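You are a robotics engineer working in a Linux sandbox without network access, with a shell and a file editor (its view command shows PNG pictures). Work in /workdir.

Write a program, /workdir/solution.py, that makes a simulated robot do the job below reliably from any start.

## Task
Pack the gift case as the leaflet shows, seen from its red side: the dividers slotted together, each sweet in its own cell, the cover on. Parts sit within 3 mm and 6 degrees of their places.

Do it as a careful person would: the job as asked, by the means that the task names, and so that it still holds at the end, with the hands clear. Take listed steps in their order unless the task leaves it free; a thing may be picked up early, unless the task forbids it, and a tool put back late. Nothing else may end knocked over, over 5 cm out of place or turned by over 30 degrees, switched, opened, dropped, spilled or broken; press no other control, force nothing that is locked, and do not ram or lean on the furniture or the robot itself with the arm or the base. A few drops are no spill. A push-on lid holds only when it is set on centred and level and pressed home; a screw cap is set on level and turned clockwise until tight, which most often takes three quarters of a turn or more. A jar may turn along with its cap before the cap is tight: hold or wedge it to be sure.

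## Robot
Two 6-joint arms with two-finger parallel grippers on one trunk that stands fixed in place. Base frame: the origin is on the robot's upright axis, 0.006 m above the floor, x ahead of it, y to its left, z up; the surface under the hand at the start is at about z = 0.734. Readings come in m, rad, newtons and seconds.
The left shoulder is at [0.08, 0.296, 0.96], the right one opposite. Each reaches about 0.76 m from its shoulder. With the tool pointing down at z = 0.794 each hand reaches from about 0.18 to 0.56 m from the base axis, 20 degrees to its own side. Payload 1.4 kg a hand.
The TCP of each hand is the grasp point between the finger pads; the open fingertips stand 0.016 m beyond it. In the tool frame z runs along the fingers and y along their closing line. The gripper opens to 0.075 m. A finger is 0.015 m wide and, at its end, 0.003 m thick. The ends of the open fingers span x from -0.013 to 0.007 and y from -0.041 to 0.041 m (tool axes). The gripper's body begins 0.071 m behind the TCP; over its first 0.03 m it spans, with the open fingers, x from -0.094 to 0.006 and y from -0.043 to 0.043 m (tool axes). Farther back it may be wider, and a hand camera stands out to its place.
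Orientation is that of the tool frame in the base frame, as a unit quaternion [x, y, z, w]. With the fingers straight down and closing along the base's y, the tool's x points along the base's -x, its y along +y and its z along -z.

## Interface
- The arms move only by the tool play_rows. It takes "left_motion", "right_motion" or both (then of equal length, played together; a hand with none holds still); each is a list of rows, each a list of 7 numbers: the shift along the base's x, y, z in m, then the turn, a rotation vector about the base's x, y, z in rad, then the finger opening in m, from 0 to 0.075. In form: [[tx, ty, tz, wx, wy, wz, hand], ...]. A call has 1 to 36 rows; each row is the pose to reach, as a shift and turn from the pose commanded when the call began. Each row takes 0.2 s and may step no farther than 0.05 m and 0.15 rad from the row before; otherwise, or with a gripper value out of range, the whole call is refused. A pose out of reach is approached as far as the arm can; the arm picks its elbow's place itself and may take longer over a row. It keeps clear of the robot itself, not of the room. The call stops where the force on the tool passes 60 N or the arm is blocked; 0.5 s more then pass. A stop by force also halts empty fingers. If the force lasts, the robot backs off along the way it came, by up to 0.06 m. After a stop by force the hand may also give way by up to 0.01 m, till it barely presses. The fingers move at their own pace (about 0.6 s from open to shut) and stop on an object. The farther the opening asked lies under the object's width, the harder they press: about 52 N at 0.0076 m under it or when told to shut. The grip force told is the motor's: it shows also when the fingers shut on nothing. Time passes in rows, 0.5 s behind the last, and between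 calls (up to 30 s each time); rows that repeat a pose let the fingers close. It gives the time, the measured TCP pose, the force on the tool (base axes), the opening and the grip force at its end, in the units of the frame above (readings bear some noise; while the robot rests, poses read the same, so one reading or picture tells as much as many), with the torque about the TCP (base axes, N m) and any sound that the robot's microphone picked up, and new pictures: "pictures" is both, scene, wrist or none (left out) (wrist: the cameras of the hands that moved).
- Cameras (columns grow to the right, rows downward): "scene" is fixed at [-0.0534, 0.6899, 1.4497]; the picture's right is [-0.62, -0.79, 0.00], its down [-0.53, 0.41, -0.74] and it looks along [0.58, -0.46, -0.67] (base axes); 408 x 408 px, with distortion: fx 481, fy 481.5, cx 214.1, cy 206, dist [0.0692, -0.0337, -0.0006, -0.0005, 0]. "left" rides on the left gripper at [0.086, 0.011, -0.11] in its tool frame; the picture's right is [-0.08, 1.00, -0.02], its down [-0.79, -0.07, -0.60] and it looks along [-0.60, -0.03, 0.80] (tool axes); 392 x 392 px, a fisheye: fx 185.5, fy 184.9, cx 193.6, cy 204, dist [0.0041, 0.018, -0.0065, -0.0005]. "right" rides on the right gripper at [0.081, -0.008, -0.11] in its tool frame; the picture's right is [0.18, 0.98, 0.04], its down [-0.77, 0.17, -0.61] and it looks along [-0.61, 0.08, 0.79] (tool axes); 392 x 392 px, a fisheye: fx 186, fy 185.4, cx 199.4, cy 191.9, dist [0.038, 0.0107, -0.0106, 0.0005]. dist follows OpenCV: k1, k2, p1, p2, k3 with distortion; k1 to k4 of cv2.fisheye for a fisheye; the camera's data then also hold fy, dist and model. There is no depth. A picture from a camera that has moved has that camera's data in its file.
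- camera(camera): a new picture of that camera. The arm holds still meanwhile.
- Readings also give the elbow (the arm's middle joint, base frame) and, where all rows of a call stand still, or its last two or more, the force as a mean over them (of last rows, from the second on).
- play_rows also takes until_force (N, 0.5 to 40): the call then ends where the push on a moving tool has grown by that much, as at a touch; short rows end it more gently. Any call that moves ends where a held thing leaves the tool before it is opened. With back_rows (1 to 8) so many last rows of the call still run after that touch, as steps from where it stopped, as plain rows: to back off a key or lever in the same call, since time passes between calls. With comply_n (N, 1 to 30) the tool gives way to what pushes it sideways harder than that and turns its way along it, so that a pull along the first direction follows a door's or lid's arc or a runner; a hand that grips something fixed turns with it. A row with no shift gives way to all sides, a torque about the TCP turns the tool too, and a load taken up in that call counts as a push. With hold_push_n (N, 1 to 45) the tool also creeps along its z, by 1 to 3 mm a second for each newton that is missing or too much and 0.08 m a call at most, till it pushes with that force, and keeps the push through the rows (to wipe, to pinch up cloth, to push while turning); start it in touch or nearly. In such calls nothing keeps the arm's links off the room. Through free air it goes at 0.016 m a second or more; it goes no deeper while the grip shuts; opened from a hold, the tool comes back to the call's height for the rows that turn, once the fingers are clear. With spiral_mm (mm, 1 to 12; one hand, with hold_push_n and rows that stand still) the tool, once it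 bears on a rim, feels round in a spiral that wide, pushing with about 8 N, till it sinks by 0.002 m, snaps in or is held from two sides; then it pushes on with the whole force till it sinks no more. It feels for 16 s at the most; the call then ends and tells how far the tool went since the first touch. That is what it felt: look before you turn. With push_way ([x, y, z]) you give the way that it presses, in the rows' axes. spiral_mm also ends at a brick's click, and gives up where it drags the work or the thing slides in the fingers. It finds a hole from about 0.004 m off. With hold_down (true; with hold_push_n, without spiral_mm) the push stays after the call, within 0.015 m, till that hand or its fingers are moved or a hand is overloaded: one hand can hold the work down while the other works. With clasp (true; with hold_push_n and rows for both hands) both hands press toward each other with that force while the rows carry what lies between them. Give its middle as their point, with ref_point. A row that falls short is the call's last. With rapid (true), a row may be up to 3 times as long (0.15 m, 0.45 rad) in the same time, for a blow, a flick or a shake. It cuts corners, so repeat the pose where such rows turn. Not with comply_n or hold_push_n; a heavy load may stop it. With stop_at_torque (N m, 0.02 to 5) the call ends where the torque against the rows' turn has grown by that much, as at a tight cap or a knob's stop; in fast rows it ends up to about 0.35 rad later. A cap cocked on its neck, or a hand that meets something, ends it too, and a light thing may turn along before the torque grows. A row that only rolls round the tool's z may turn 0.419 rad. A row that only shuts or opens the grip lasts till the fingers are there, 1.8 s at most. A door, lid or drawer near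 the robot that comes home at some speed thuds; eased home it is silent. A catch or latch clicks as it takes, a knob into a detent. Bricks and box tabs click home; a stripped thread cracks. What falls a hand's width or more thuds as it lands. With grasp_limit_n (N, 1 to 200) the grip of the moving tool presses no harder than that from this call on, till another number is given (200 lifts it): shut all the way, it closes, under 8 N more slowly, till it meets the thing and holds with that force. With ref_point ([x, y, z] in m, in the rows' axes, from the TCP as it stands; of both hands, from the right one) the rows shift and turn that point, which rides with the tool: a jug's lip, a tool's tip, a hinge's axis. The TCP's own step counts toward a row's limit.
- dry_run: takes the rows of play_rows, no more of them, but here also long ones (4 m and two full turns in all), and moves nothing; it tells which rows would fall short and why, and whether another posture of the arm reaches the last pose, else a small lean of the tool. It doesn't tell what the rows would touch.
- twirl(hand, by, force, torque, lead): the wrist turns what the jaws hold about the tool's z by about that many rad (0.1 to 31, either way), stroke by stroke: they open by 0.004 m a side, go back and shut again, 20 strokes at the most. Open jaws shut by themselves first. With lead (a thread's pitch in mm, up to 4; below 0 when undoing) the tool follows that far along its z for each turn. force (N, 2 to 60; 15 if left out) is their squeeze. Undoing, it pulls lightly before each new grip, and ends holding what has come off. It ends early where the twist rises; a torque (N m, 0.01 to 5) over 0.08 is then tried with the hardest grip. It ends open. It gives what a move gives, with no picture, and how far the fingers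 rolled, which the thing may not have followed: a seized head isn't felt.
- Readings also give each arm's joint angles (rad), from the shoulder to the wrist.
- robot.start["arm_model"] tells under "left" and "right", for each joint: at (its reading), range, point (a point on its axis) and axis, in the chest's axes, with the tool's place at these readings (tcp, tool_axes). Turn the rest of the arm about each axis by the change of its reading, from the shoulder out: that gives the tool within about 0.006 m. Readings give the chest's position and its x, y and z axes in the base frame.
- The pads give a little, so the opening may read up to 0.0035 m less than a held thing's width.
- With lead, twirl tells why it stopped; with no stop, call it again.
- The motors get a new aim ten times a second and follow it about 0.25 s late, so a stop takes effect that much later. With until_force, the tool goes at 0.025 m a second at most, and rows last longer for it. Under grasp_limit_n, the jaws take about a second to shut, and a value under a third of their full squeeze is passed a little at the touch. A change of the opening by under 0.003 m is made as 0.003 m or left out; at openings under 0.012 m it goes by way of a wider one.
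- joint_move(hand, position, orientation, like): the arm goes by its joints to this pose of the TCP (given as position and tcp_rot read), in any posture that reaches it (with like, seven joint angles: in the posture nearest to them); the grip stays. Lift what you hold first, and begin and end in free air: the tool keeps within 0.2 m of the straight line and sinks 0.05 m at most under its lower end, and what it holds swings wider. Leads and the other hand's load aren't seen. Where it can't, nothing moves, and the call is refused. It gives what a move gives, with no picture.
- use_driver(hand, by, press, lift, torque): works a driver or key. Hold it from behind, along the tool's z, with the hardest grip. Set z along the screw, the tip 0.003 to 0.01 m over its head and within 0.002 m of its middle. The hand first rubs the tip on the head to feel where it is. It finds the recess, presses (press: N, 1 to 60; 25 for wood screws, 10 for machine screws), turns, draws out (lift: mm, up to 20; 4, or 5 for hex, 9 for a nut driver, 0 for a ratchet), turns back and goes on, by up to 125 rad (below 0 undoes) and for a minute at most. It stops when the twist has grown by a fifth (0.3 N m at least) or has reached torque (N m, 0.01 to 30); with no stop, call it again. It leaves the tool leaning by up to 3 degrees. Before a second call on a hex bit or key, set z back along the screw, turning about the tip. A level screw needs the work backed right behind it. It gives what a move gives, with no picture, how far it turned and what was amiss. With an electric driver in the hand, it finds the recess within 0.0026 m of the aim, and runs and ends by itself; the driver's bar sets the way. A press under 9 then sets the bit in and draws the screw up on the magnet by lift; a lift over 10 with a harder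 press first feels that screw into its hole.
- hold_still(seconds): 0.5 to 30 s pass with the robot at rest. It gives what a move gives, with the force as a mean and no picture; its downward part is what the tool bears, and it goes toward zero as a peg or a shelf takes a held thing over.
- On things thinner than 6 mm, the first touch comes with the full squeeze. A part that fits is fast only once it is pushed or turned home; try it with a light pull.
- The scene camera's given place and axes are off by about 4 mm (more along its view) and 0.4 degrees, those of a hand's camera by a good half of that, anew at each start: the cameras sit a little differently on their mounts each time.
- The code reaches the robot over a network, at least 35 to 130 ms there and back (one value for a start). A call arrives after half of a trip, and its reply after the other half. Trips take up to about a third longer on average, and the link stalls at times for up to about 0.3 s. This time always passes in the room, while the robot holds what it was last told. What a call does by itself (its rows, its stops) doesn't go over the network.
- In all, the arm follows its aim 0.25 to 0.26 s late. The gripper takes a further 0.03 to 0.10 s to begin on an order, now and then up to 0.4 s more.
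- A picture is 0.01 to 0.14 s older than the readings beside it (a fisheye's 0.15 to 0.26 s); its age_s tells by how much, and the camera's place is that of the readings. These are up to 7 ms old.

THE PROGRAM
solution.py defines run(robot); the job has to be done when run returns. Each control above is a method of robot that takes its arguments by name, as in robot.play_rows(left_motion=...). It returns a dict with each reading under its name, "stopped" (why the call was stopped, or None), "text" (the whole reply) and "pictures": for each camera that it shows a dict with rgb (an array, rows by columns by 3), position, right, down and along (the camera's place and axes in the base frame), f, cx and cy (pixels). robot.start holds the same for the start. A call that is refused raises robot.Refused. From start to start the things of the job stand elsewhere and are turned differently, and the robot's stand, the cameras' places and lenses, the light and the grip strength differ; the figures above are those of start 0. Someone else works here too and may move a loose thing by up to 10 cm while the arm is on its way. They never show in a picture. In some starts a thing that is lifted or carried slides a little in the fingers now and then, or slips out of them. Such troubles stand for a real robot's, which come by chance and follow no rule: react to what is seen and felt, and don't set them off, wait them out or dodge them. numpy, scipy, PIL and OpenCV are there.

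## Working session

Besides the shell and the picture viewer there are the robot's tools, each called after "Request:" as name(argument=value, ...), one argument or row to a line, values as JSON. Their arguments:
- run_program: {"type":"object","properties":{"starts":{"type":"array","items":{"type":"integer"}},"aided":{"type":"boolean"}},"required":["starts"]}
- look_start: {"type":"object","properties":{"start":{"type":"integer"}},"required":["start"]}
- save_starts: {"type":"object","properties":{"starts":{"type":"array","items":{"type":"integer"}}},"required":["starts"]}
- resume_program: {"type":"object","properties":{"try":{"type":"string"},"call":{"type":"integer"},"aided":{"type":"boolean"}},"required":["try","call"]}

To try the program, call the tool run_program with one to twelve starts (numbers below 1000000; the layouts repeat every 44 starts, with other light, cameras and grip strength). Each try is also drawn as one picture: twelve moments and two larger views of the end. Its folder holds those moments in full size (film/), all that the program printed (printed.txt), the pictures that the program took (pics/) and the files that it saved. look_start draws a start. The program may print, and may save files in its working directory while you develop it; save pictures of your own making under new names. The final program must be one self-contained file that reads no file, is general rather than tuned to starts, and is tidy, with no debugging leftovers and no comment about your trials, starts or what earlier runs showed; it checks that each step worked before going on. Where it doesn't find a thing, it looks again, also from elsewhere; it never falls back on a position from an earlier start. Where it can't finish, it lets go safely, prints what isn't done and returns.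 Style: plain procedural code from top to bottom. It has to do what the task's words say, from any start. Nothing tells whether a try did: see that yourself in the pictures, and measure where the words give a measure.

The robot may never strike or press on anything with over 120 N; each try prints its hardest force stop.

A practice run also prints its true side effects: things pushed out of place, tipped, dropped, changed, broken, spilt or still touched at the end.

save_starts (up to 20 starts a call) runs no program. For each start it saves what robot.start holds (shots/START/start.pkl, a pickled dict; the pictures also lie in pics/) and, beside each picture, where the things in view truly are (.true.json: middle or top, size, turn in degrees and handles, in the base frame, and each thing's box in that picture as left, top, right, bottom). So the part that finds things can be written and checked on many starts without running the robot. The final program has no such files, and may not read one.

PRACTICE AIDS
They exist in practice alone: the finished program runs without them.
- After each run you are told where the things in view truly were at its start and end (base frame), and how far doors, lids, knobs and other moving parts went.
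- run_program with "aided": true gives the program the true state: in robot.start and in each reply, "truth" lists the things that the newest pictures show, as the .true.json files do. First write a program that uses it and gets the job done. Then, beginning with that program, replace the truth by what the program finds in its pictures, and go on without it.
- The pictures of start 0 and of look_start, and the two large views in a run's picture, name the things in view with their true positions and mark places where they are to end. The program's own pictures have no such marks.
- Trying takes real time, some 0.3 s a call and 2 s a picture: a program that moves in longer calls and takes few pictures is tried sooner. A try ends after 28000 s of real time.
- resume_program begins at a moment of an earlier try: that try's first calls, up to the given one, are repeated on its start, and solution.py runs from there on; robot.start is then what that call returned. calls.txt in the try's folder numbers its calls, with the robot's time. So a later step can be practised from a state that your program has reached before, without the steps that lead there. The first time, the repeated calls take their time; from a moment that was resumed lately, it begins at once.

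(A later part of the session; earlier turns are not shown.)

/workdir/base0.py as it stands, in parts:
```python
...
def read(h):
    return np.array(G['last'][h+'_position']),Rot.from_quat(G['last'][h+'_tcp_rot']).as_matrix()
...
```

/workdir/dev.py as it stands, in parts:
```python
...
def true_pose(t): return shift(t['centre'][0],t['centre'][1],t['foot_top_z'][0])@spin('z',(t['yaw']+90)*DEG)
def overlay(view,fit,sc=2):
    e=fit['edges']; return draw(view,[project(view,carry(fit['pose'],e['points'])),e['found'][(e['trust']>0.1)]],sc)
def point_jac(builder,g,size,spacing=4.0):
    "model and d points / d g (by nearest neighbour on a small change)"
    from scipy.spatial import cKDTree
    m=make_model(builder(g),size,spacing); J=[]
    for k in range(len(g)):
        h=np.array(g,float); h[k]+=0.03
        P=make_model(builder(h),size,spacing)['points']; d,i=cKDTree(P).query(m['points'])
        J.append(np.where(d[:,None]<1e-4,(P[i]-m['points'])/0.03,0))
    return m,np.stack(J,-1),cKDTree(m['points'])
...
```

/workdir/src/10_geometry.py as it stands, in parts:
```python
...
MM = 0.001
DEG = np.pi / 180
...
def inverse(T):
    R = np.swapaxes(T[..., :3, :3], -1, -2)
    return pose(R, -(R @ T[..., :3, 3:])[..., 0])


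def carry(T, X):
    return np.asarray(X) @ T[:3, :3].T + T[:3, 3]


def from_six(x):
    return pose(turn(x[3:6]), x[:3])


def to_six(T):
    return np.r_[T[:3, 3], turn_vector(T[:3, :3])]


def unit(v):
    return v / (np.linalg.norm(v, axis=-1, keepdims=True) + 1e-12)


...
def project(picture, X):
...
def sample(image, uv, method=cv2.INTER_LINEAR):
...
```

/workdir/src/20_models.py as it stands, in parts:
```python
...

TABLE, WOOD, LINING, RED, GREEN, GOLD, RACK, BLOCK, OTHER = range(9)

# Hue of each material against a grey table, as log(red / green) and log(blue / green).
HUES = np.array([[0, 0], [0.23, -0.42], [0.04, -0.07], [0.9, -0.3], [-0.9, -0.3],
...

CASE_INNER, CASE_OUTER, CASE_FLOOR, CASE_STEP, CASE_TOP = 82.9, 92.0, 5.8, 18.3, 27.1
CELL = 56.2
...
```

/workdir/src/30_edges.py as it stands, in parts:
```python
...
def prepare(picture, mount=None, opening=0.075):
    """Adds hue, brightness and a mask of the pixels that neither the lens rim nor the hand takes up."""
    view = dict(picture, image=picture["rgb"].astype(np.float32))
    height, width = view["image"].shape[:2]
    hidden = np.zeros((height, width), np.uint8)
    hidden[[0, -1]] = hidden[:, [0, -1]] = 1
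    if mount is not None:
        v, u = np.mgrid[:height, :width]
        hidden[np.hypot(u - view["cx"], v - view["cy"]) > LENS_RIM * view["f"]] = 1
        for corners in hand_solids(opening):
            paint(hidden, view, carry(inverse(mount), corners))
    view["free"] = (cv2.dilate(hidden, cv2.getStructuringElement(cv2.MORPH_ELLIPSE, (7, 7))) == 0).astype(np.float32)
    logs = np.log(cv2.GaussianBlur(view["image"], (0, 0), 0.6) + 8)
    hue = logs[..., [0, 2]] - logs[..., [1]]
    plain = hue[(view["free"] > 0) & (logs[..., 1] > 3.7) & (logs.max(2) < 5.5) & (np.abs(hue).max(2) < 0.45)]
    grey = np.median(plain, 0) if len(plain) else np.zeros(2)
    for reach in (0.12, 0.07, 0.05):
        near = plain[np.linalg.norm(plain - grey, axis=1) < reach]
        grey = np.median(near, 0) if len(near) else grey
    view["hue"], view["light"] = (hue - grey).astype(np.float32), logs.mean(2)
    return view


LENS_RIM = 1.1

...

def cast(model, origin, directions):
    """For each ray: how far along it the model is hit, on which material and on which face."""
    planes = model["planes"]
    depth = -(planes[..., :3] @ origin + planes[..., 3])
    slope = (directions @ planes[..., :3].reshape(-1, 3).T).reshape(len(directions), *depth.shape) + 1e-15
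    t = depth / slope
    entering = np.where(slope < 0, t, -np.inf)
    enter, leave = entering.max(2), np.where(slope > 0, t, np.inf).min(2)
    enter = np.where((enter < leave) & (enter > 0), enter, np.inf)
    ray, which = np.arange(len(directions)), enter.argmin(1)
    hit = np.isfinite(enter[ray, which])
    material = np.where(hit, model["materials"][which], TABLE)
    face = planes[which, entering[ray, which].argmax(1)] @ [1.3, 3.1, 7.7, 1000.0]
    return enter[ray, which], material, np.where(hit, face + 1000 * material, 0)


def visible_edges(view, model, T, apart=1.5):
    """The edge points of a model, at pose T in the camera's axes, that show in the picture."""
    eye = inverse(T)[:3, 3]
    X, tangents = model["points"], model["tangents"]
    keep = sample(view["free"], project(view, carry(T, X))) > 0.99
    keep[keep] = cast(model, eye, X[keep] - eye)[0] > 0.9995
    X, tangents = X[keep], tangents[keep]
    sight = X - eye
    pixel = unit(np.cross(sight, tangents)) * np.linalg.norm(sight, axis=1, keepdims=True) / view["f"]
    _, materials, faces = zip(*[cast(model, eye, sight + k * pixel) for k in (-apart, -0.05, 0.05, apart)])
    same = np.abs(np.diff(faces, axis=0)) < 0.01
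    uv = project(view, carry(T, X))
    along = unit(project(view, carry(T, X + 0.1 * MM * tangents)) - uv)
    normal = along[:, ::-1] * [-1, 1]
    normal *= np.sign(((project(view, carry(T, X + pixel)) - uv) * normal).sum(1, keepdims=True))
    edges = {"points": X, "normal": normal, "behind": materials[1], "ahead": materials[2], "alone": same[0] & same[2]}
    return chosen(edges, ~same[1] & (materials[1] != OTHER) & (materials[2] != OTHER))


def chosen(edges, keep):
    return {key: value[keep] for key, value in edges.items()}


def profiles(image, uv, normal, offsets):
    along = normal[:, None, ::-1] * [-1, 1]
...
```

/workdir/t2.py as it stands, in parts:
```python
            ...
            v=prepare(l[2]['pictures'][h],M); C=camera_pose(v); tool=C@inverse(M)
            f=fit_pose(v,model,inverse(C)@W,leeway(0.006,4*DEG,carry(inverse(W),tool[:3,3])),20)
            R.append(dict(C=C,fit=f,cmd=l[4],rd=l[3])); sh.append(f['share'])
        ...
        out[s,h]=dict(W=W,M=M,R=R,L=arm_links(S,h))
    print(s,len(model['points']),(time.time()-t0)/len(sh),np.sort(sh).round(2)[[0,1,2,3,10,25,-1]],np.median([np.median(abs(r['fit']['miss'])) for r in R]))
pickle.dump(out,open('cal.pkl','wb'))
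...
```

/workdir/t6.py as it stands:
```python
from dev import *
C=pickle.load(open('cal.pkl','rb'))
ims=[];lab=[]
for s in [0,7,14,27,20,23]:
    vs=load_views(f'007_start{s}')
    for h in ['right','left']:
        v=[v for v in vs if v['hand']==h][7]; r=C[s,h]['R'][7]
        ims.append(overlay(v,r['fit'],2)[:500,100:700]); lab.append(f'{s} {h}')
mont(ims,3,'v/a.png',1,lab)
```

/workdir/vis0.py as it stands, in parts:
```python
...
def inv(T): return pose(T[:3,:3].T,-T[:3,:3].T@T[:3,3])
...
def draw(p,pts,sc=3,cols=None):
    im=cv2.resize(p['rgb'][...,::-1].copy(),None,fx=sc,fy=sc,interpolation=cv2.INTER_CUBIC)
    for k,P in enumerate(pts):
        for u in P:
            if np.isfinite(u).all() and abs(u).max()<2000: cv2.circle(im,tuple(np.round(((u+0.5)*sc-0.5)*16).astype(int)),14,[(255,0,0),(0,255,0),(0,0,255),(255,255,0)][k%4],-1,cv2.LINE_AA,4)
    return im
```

View /workdir/v/a.png

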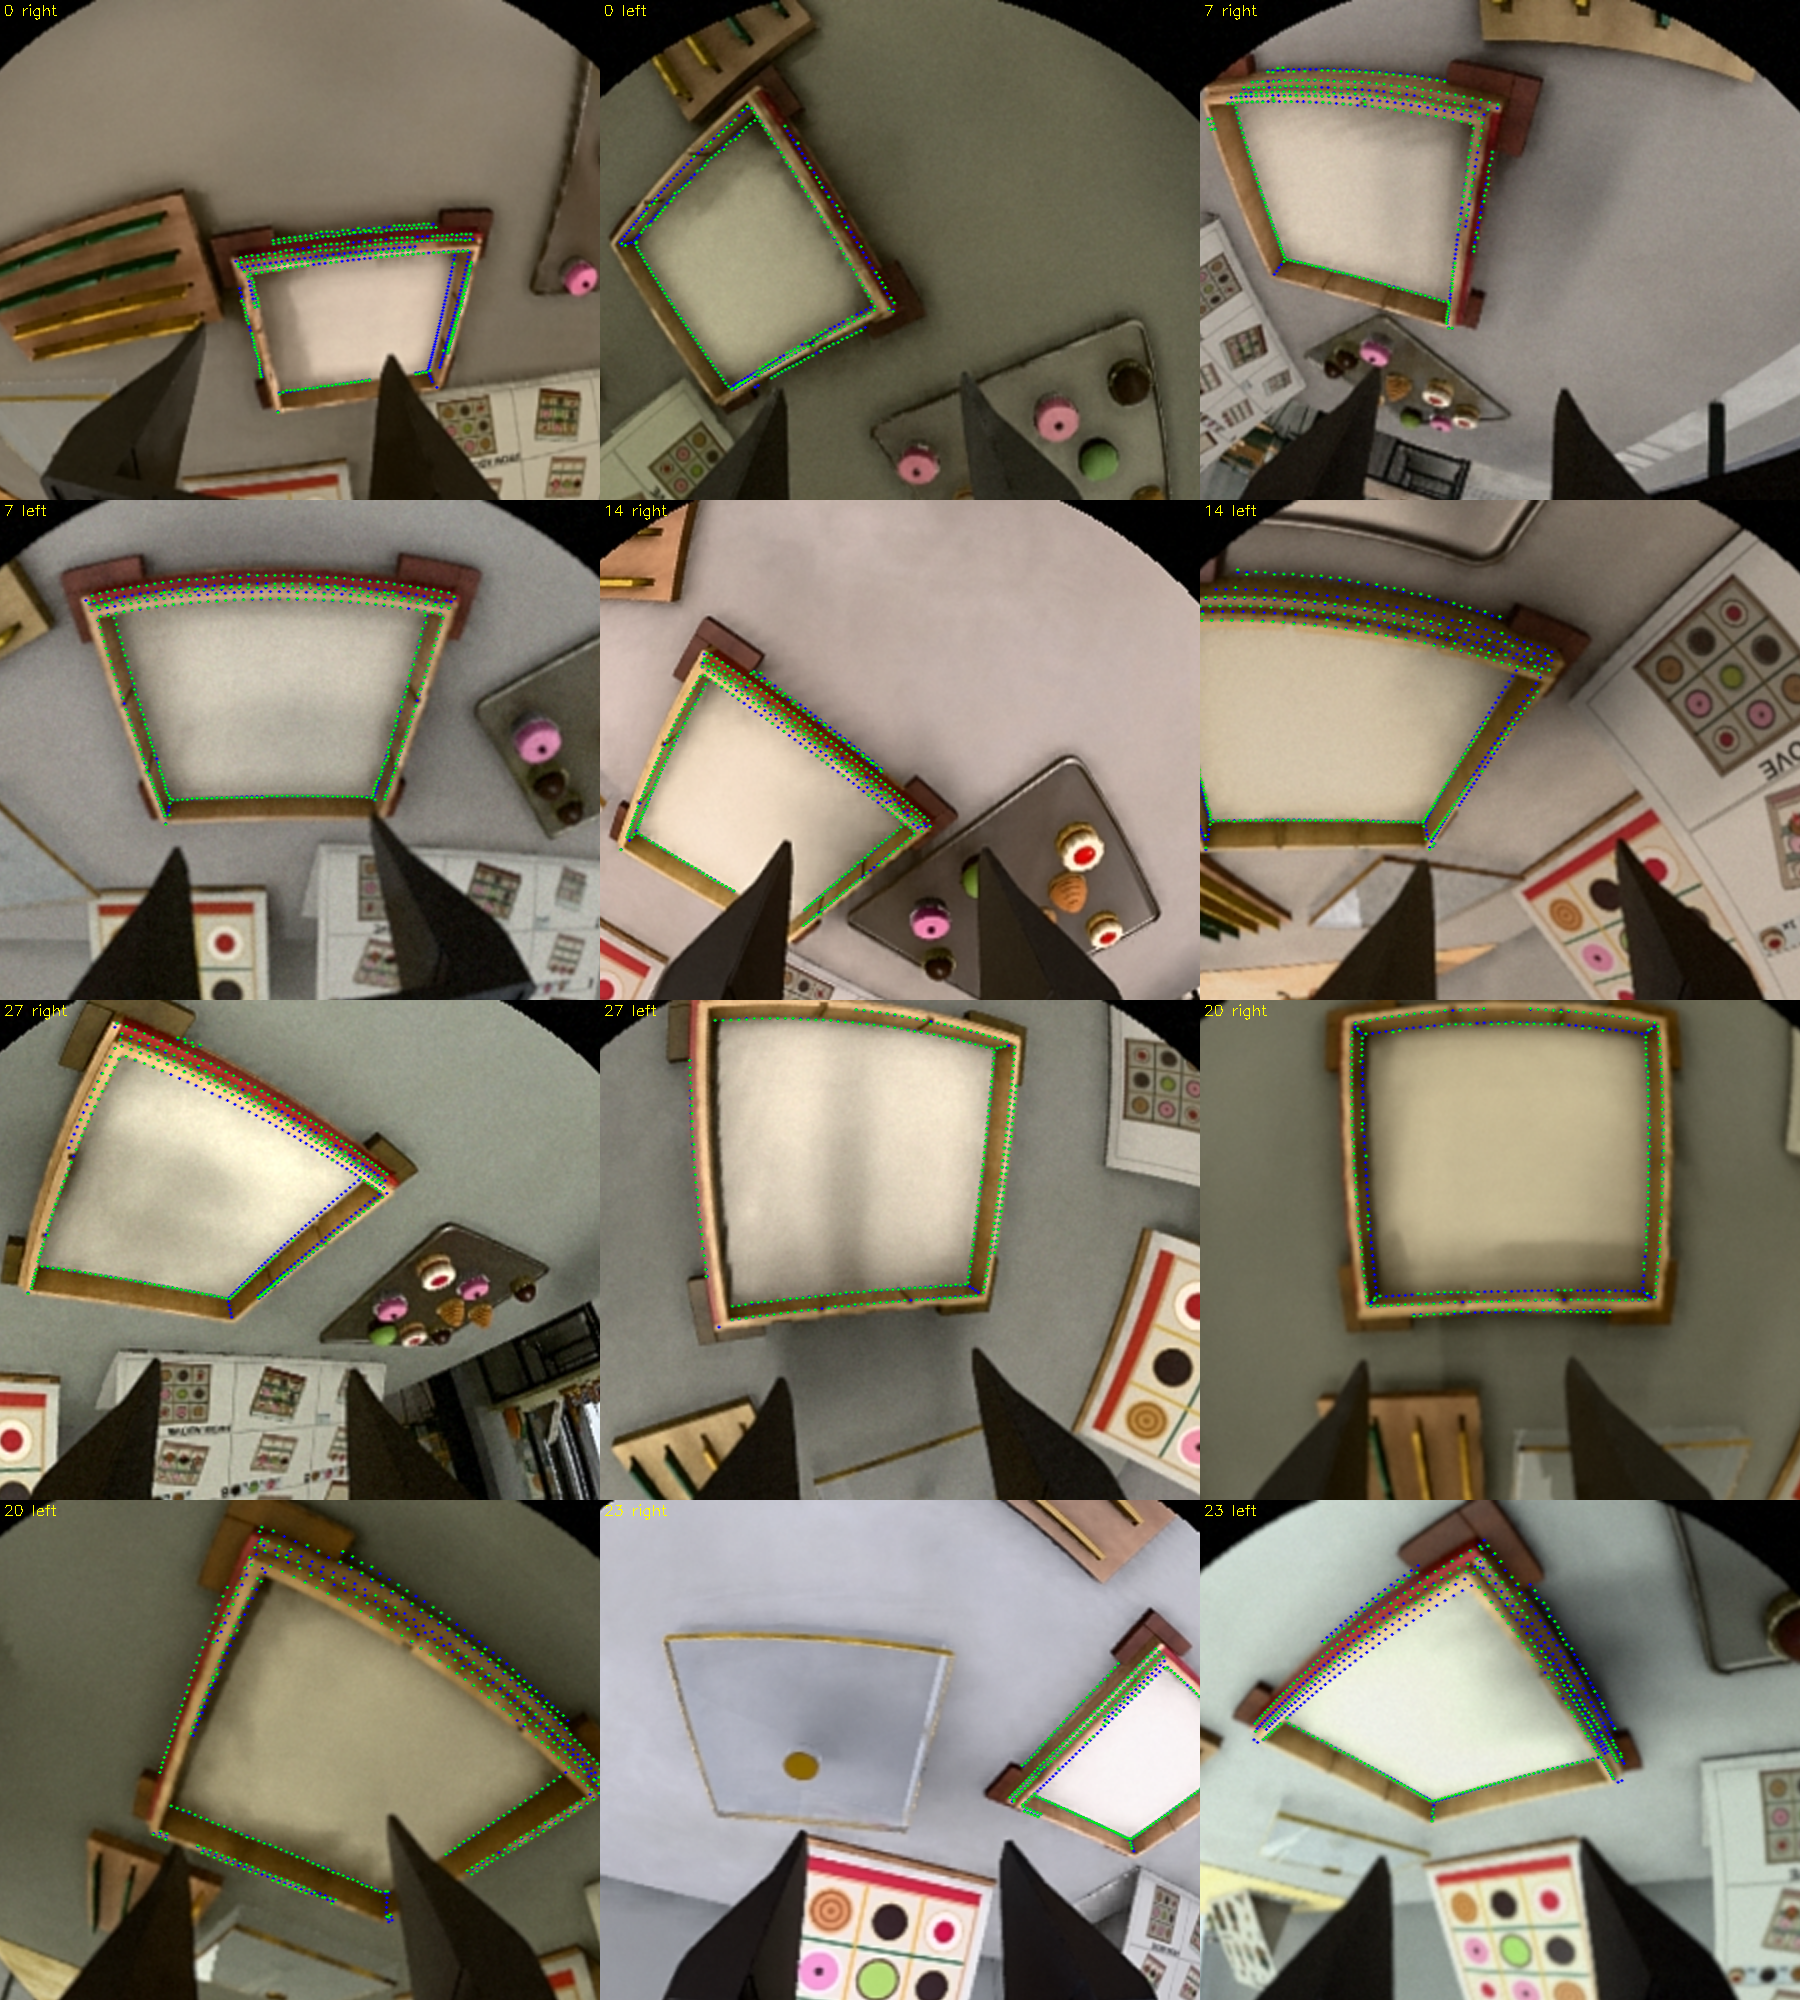

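```bash
cd /workdir && cp src/30_edges.py old_30_edges.py && python3 - <<'EOF'
s=open('src/30_edges.py').read()
a=s.index('def cast(')
new='''def cast(model, origin, directions):
    """For each ray: how far along it the model is hit, on which material and on which plane."""
    planes = model["planes"]
    depth = -(planes[..., :3] @ origin + planes[..., 3])
    slope = (directions @ planes[..., :3].reshape(-1, 3).T).reshape(len(directions), *depth.shape) + 1e-15
    t = depth / slope
    entering = np.where(slope < 0, t, -np.inf)
    enter, leave = entering.max(2), np.where(slope > 0, t, np.inf).min(2)
    enter = np.where((enter < leave) & (enter > 0), enter, np.inf)
    ray, which = np.arange(len(directions)), enter.argmin(1)
    hit = np.isfinite(enter[ray, which])
    plane = np.where(hit[:, None], planes[which, entering[ray, which].argmax(1)], [0, 0, 1, 0])
    return enter[ray, which], np.where(hit, model["materials"][which], TABLE), plane


def visible_edges(view, model, T, apart=1.5):
    """The edge points of a model, at pose T in the camera's axes, that show, with the looks of their two sides."""
    eye = inverse(T)[:3, 3]
    X, tangents = model["points"], model["tangents"]
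    keep = sample(view["free"], project(view, carry(T, X))) > 0.99
    keep[keep] = cast(model, eye, X[keep] - eye)[0] > 0.9995
    X, tangents = X[keep], tangents[keep]
    sight = X - eye
    pixel = unit(np.cross(sight, tangents)) * np.linalg.norm(sight, axis=1, keepdims=True) / view["f"]
    _, materials, planes = map(np.array, zip(*[cast(model, eye, sight + k * pixel) for k in (-apart, -0.05, 0.05, apart)]))
    same = (np.abs(np.diff(planes, axis=0)).sum(2) < 1e-4) & (np.diff(materials, axis=0) == 0)
    uv = project(view, carry(T, X))
    along = unit(project(view, carry(T, X + 0.1 * MM * tangents)) - uv)
    normal = along[:, ::-1] * [-1, 1]
    normal *= np.sign(((project(view, carry(T, X + pixel)) - uv) * normal).sum(1, keepdims=True))
    edges = {"points": X, "normal": normal, "alone": same[0] & same[2],
             "sides": materials[[0, 3]].T, "upright": (planes[[0, 3], :, 2].T < 0.5).astype(int)}
    return chosen(edges, ~same[1] & (materials != OTHER).all(0))


def chosen(edges, keep):
    return {key: value[keep] for key, value in edges.items()}


def profiles(image, uv, normal, offsets):
    along = normal[:, None, ::-1] * [-1, 1]
    line = uv[:, None] + offsets[:, None] * normal[:, None]
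    return sum(sample(image, line + k * along, cv2.INTER_CUBIC) for k in (-1.5, -0.5, 0.5, 1.5)) / 4


def edge_candidates(view, edges, T, reach, most):
    """The colour steps along each edge's normal: their offsets in pixels and how well each suits the edge's looks."""
    uv, normal = project(view, carry(T, edges["points"])), edges["normal"]
    offsets = np.arange(-reach - 2, reach + 2.1, 0.5)
    colour = profiles(view["image"], uv, normal, offsets)
    step = np.linalg.norm(colour[:, 4:-2] - colour[:, 2:-4] + (colour[:, 5:-1] - colour[:, 1:-5]) / 2, axis=2) / 2
    a, b, c = step[:, :-2], step[:, 1:-1], step[:, 2:]
    place = offsets[4:-4] + 0.5 * np.clip(0.5 * (a - c) / np.minimum(a - 2 * b + c, -1e-9), -1, 1)
    strength = np.where((b >= a) & (b > c), b, 0) / (2 + 0.07 * colour[:, 4:-4].mean(2))
    seen = looks_of(colour) - view["grey"]
    before, after = seen[:, 1:-7], seen[:, 7:-1]
    looks, spread = LOOKS[edges["sides"], edges["upright"]], LOOKS_SPREAD[edges["sides"]]
    change = (looks[:, 1] - looks[:, 0])[:, None]
    weight = change / np.array([0.1, 0.15, 0.3]) ** 2 * (spread.max(1) < 1)[:, None]
    rise = ((after - before) * weight).sum(2) / ((change * weight).sum(2) + 0.5)
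    odd = sum((((side - looks[:, None, k]) / spread[:, None, k])[..., :2] ** 2).sum(2)
              for k, side in enumerate((before, after)))
    free = sample(view["free"], uv[:, None] + place[..., None] * normal[:, None])
    merit = strength ** 2 / (1 + strength ** 2) * np.clip(rise / 0.5, 0, 1) / (1 + (odd / 6) ** 2) * free
    best = np.argsort(-merit, axis=1)[:, :most]
    return np.take_along_axis(place, best, 1), np.take_along_axis(merit, best, 1)


def edge_slopes(view, edges, T):
    """How far each edge moves along its normal, in pixels, per shift and turn of the model."""
    P = carry(T, edges["points"])
    uv = project(view, P)
    slope = np.stack([((project(view, P + 1e-5 * T[:3, k]) - uv) * edges["normal"]).sum(1) for k in range(3)], 1) / 1e-5
    return np.c_[slope, np.cross(edges["points"], slope)]


def settle(x, J, place, merit, stiffness, prior, widths):
    """Draws each of many trial motions x toward the edge candidates near it; gives them with their scores."""
    outer = (J[:, :, None] * J[:, None, :]).reshape(len(J), -1)
    place, merit = place.astype(np.float32), merit.astype(np.float32)
    for width in widths:
        miss = place - (x @ J.T).astype(np.float32)[:, :, None]
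        near = merit * np.exp(-0.5 * (miss / width) ** 2)
        total = near.sum(2)
        gain = EDGE_WEIGHT / (total + 0.3) / (0.5 * width) ** 2
        information = ((gain * total) @ outer).reshape(len(x), len(prior), len(prior))
        pull = (gain * (near * miss).sum(2)) @ J + (prior - x) @ stiffness
        x = x + np.linalg.solve(information + stiffness, pull[..., None])[..., 0]
    score = 4 * EDGE_WEIGHT * near.max(2).sum(1) - 0.5 * (((x - prior) @ stiffness) * (x - prior)).sum(1)
    return x, score, information, near.max(2)


EDGE_WEIGHT = 0.1


def leeway(shift_by, turn_by, about=(0, 0, 0)):
    """The weight for a pose that may be off by so much shift, and so much turn about the given point."""
    A = np.eye(6)
    A[:3, 3:] = np.cross(np.eye(3), about).T
    A /= np.r_[np.ones(3) * shift_by, np.ones(3) * turn_by][:, None]
    return A.T @ A


def fit_pose(view, model, expected, stiffness):
    """The model's pose in the camera's axes, how well it is fixed, and the share of its edges that were found."""
    random, T, reach = np.random.default_rng(0), expected, None
    for stage in range(4):
        edges = visible_edges(view, model, T)
        count = len(edges["points"])
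        edges = chosen(edges, edges["alone"] if stage == 3 else random.permutation(count)[:200])
        if len(edges["points"]) < 8:
            return {"pose": T, "information": np.zeros((6, 6)), "share": 0.0}
        J, prior = edge_slopes(view, edges, T), to_six(inverse(T) @ expected)
        if stage == 0:
            reach = np.clip(np.ceil(2.5 * np.sqrt((J * np.linalg.solve(stiffness, J.T).T).sum(1).mean())), 6, 36)
        else:
            reach = (0, 10, 7, 2)[stage]
        place, merit = edge_candidates(view, edges, T, reach, 4 if stage < 3 else 2)
        x, hops = np.zeros((1, 6)), ((reach / 2, 4), (4, 3), (2.5,), ())[stage]
        for hop in hops:
            root = np.linalg.cholesky(np.linalg.inv(stiffness + 6 * J.T @ J / len(J) / hop ** 2))
            x = np.r_[x, x[random.integers(len(x), size=60)] + random.normal(size=(60, 6)) @ root.T]
            x, score, _, _ = settle(x, J, place, merit, stiffness, prior, np.geomspace(max(hop / 2.5, 1), 0.8, 6))
            x = x[np.argsort(-score)[:3]]
        x, _, information, near = settle(x[:1], J, place, merit, stiffness, prior, [0.8] * 3 + [0.6] * 3)
        T = T @ from_six(x[0])
    return {"pose": T, "information": information[0], "share": np.mean(near[0] > 0.2), "edges": edges, "near": near[0]}


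'''
s=s[:a]+new
a=s.index('    logs = np.log(cv2.Gauss'); b=s.index('LENS_RIM = 1.1')
s=s[:a]+'''    looks = looks_of(cv2.GaussianBlur(view["image"], (0, 0), 0.7))
    plain = looks[(view["free"] > 0) & (looks[..., 2] > 3.7) & (looks[..., 2] < 5.45) & (np.abs(looks[..., :2]).max(2) < 0.45)]
    grey = np.median(plain, 0) if len(plain) else np.array([0, 0, 4.8])
    for reach in (0.12, 0.07, 0.05):
        near = plain[np.linalg.norm((plain - grey)[:, :2], axis=1) < reach]
        grey = np.median(near, 0) if len(near) else grey
    view["looks"], view["grey"] = (looks - grey).astype(np.float32), grey
    return view


def looks_of(colour):
    """Colours as log(red / green), log(blue / green) and log brightness."""
    return np.log(np.maximum(colour, 0) + 8) @ np.array([[1, 0, 1 / 3], [-1, -1, 1 / 3], [0, 1, 1 / 3]], np.float32)


'''+s[b:].replace('LENS_RIM = 1.1','LENS_RIM = 1.14')
open('src/30_edges.py','w').write(s)
s=open('src/20_models.py').read()
a=s.index('# Hue of each'); b=s.index('CASE_INNER, CASE_OUTER')
s=s[:a]+'''# Looks of each material against the table (see looks_of), on level and on upright faces, and how much they vary.
LOOKS = np.array([[[0, 0, 0], [0, 0, 0]],
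                  [[0.2, -0.32, 0.2], [0.27, -0.55, -0.45]],
                  [[0.04, -0.1, 0.1], [0.04, -0.1, 0.1]],
                  [[0.9, -0.2, -0.3], [1.0, -0.3, -0.9]],
                  [[-0.7, -0.3, -0.7], [-0.9, -0.3, -1.4]],
                  [[0.25, -1.1, 0], [0.25, -1.3, -0.8]],
                  [[0.3, -0.45, 0], [0.4, -0.6, -0.6]],
                  [[0, 0, 0], [0, 0, 0]]])
LOOKS_SPREAD = np.array([[0.1, 0.15, 9], [0.12, 0.25, 0.5], [0.07, 0.12, 0.5], [0.4, 0.35, 0.5],
                         [0.5, 0.4, 0.5], [0.2, 0.5, 0.5], [0.2, 0.3, 0.5], [9, 9, 9]])

'''+s[b:]
s=s.replace('TABLE, WOOD, LINING, RED, GREEN, GOLD, RACK, BLOCK, OTHER = range(9)','TABLE, WOOD, LINING, RED, GREEN, GOLD, RACK, OTHER = range(8)')
open('src/20_models.py','w').write(s)
s=open('dev.py').read()
a=s.index('def overlay'); b=s.index('def point_jac')
s=s[:a]+'''def overlay(view,fit,sc=2):
    if 'edges' not in fit: return draw(view,[],sc)
    e=fit['edges']; uv=project(view,carry(fit['pose'],e['points'])); return draw(view,[uv[fit['near']<=0.2],uv[fit['near']>0.2]],sc)
'''+s[b:]
open('dev.py','w').write(s)
s=open('t2.py').read()
s=s.replace("leeway(0.006,4*DEG,carry(inverse(W),tool[:3,3])),20)","leeway(0.005,3*DEG,carry(inverse(W),tool[:3,3])))").replace(",np.median([np.median(abs(r['fit']['miss'])) for r in R]))",")")
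open('t2.py','w').write(s)
EOF
python3 t2.py && python3 t6.py && python3 t5.py | grep -v "sign\|gain"
```

```text
0 2372 0.12103882614447146 [0.43 0.47 0.47 0.52 0.56 0.62 0.81]
7 2372 0.11405332721009546 [0.46 0.55 0.6  0.66 0.71 0.79 0.9 ]
14 2372 0.11050941506210639 [0.6  0.64 0.65 0.65 0.74 0.8  0.97]
27 2372 0.11646489707791076 [0.56 0.56 0.58 0.66 0.74 0.8  0.98]
20 2372 0.12046604740376375 [0.4  0.49 0.52 0.52 0.59 0.68 0.94]
23 2372 0.1125858754527812 [0.   0.52 0.55 0.58 0.66 0.81 1.  ]
(0, 'right') 25
  none             [0.84 0.92 1.05 0.57 0.68 0.51] 
  off              [0.65 1.19 1.06 0.18 0.3  0.21] 
  off+flex         [0.64 0.85 0.92 0.22 0.26 0.19] (array([-0.17, -2.51, -0.03, -1.49, -0.25,  3.92, -0.  ,  0.1 ,  0.21,  0.23,  0.87, -0.45]), array([ 0.1,  2.2, -3.4, -0.1,  0.1,  0.1]), np.float64(0.0063))
  off+flex+base    [0.56 1.03 0.55 0.18 0.25 0.31] 
  off+flex+dir     [0.91 0.54 1.08 0.14 0.24 0.17] 
(0, 'left') 24
  none             [2.15 1.63 2.62 1.34 0.86 0.48] 
  off              [1.5  2.19 1.57 0.4  0.34 0.19] 
  off+flex         [1.29 1.96 1.69 0.33 0.26 0.16] (array([-0.3 ,  0.35, -1.27,  0.69, -0.79, -0.44,  0.  , -0.02,  0.42,  0.84,  0.35, -3.67]), array([-2.1, -0. , -2.3,  0. ,  0.4,  0.4]), np.float64(0.0003))
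  off+flex+base    [1.06 1.84 1.91 0.25 0.22 0.22] 
  off+flex+dir     [1.27 1.61 1.63 0.4  0.31 0.24] 
(7, 'right') 25
  none             [1.07 1.04 0.97 1.48 0.95 0.51] 
  off              [1.2  0.74 0.7  0.17 0.11 0.15] 
  off+flex         [1.   0.53 0.53 0.19 0.11 0.13] (array([ 0.49, -2.4 ,  0.54, -1.88,  0.84,  2.51,  0.  ,  0.08,  0.15, -0.09, -0.16,  1.02]), array([ 0.9,  2.6, -1.4,  0.1,  0.2,  0.1]), np.float64(0.0052))
  off+flex+base    [0.89 0.63 0.56 0.14 0.11 0.17] 
  off+flex+dir     [0.22 0.35 0.67 0.11 0.1  0.12] 
(7, 'left') 24
  none             [1.22 1.43 2.04 0.96 3.27 0.69] 
  off              [1.32 1.06 0.82 0.24 0.17 0.15] 
  off+flex         [1.49 0.93 0.92 0.26 0.15 0.15] (array([ 0.88, -0.87, -0.3 ,  1.41,  2.76,  0.34, -0.  ,  0.05,  0.18,  0.22, -0.09,  0.98]), array([ 2.1, -1.7, -3.2, -0. ,  0.1,  0. ]), np.float64(0.0078))
  off+flex+base    [1.29 0.9  0.88 0.23 0.13 0.15] 
  off+flex+dir     [0.89 0.49 0.52 0.3  0.14 0.08] 
(14, 'right') 25
  none             [0.94 0.91 0.74 0.49 1.25 0.19] 
  off              [0.8  0.48 0.67 0.19 0.17 0.15] 
  off+flex         [0.77 0.59 0.43 0.25 0.21 0.13] (array([ 0.22, -0.32,  0.43,  0.17,  1.39,  3.12,  0.  ,  0.04, -0.03,  0.41, -0.58,  1.41]), array([ 0.5, -1.3,  1.3, -0.3,  0.1,  0.1]), np.float64(0.0012))
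  off+flex+base    [0.76 0.69 0.31 0.26 0.12 0.12] 
  off+flex+dir     [0.62 0.34 0.49 0.24 0.23 0.13] 
(14, 'left') 24
  none             [0.8  1.04 0.55 0.53 0.46 0.38] 
  off              [0.71 0.72 0.68 0.13 0.12 0.14] 
  off+flex         [0.65 0.69 0.65 0.13 0.14 0.14] (array([ 0.31, -0.31,  1.3 , -1.17,  0.72,  0.75, -0.  , -0.  , -0.16,  0.5 ,  0.11,  0.49]), array([-1.3, -1.4, -2.1, -0.1,  0.2,  0.2]), np.float64(0.0007))
  off+flex+base    [0.55 0.81 0.47 0.1  0.12 0.12] 
  off+flex+dir     [0.48 0.41 0.56 0.12 0.09 0.09] 
(27, 'right') 25
  none             [0.94 1.09 1.62 0.42 0.17 0.35] 
  off              [0.85 1.43 1.08 0.11 0.2  0.3 ] 
  off+flex         [0.76 1.   1.08 0.11 0.17 0.33] (array([-0.41, -0.5 ,  1.04, -0.38, -0.32,  2.12,  0.  ,  0.06, -0.11,  0.66, -0.16,  0.68]), array([ 1.7,  1.9, -0.5, -0.1,  0.2,  0.1]), np.float64(0.0016))
  off+flex+base    [0.84 0.46 0.38 0.15 0.11 0.18] 
  off+flex+dir     [0.28 0.49 1.12 0.11 0.19 0.2 ] 
(27, 'left') 24
  none             [0.52 1.33 0.61 0.29 1.04 0.16] 
  off              [0.81 1.13 0.92 0.14 0.18 0.22] 
  off+flex         [0.99 0.81 0.56 0.15 0.15 0.2 ] (array([ 0.41, -1.72,  2.32, -0.31,  1.25, -4.9 , -0.  ,  0.11, -0.37,  0.77,  0.01, -0.04]), array([-2.6, -0.1, -3.5, -0.1,  0.1,  0.2]), np.float64(0.0071))
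  off+flex+base    [0.54 0.89 0.4  0.16 0.15 0.14] 
  off+flex+dir     [0.53 0.57 0.54 0.12 0.15 0.1 ] 
(20, 'right') 25
  none             [0.74 0.59 2.19 1.55 1.81 0.57] 
  off              [0.76 0.99 0.55 0.29 0.2  0.17] 
  off+flex         [0.73 0.9  0.49 0.24 0.2  0.16] (array([-0.02, -1.31,  1.07, -3.66,  0.11,  2.68, -0.  ,  0.08, -0.11,  0.56,  0.16,  0.68]), array([-1.1, -0.3, -3.1,  0.1,  0. ,  0.1]), np.float64(0.0005))
  off+flex+base    [0.88 0.77 0.43 0.11 0.19 0.19] 
  off+flex+dir     [0.52 0.47 0.43 0.28 0.28 0.09] 
(20, 'left') 23
  none             [1.28 0.98 1.35 0.44 0.61 0.35] 
  off              [1.83 0.74 1.12 0.22 0.2  0.17] 
  off+flex         [1.87 0.87 1.42 0.26 0.32 0.18] (array([ 0.1 , -2.44,  0.69,  0.72,  0.6 , -5.27, -0.  ,  0.17, -0.09,  0.39, -0.47, -1.7 ]), array([-0.1, -0.7, -2.3,  0.1,  0.2,  0.2]), np.float64(0.0069))
  off+flex+base    [1.14 1.09 0.59 0.2  0.27 0.18] 
  off+flex+dir     [1.23 0.71 1.3  0.25 0.21 0.2 ] 
(23, 'right') 24
  none             [0.83 1.11 1.5  0.16 0.16 0.19] 
  off              [0.79 0.97 1.34 0.18 0.18 0.18] 
  off+flex         [0.75 0.8  0.75 0.16 0.13 0.14] (array([-0.01, -1.29, -0.65,  0.09, -0.32, -2.02,  0.  ,  0.1 ,  0.13,  0.5 ,  0.62,  3.98]), array([ 0.8, -0.4, -0.1, -0.1,  0.2,  0.1]), np.float64(-0.0043))
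  off+flex+base    [0.64 0.85 0.71 0.15 0.12 0.16] 
  off+flex+dir     [0.61 0.34 0.76 0.17 0.09 0.08] 
(23, 'left') 24
  none             [1.02 1.19 1.49 0.42 0.72 0.23] 
  off              [0.75 1.08 0.8  0.15 0.16 0.16] 
  off+flex         [0.84 0.9  1.01 0.15 0.15 0.16] (array([-0.72, -1.83,  0.16, -0.98, -1.99, -3.01,  0.  ,  0.11,  0.23, -0.11,  0.08,  1.18]), array([-2.8,  1.5,  3.7,  0. , -0. ,  0. ]), np.float64(0.0044))
  off+flex+base    [0.53 0.84 0.36 0.1  0.18 0.11] 
  off+flex+dir     [0.52 0.54 0.75 0.14 0.14 0.09] 
```

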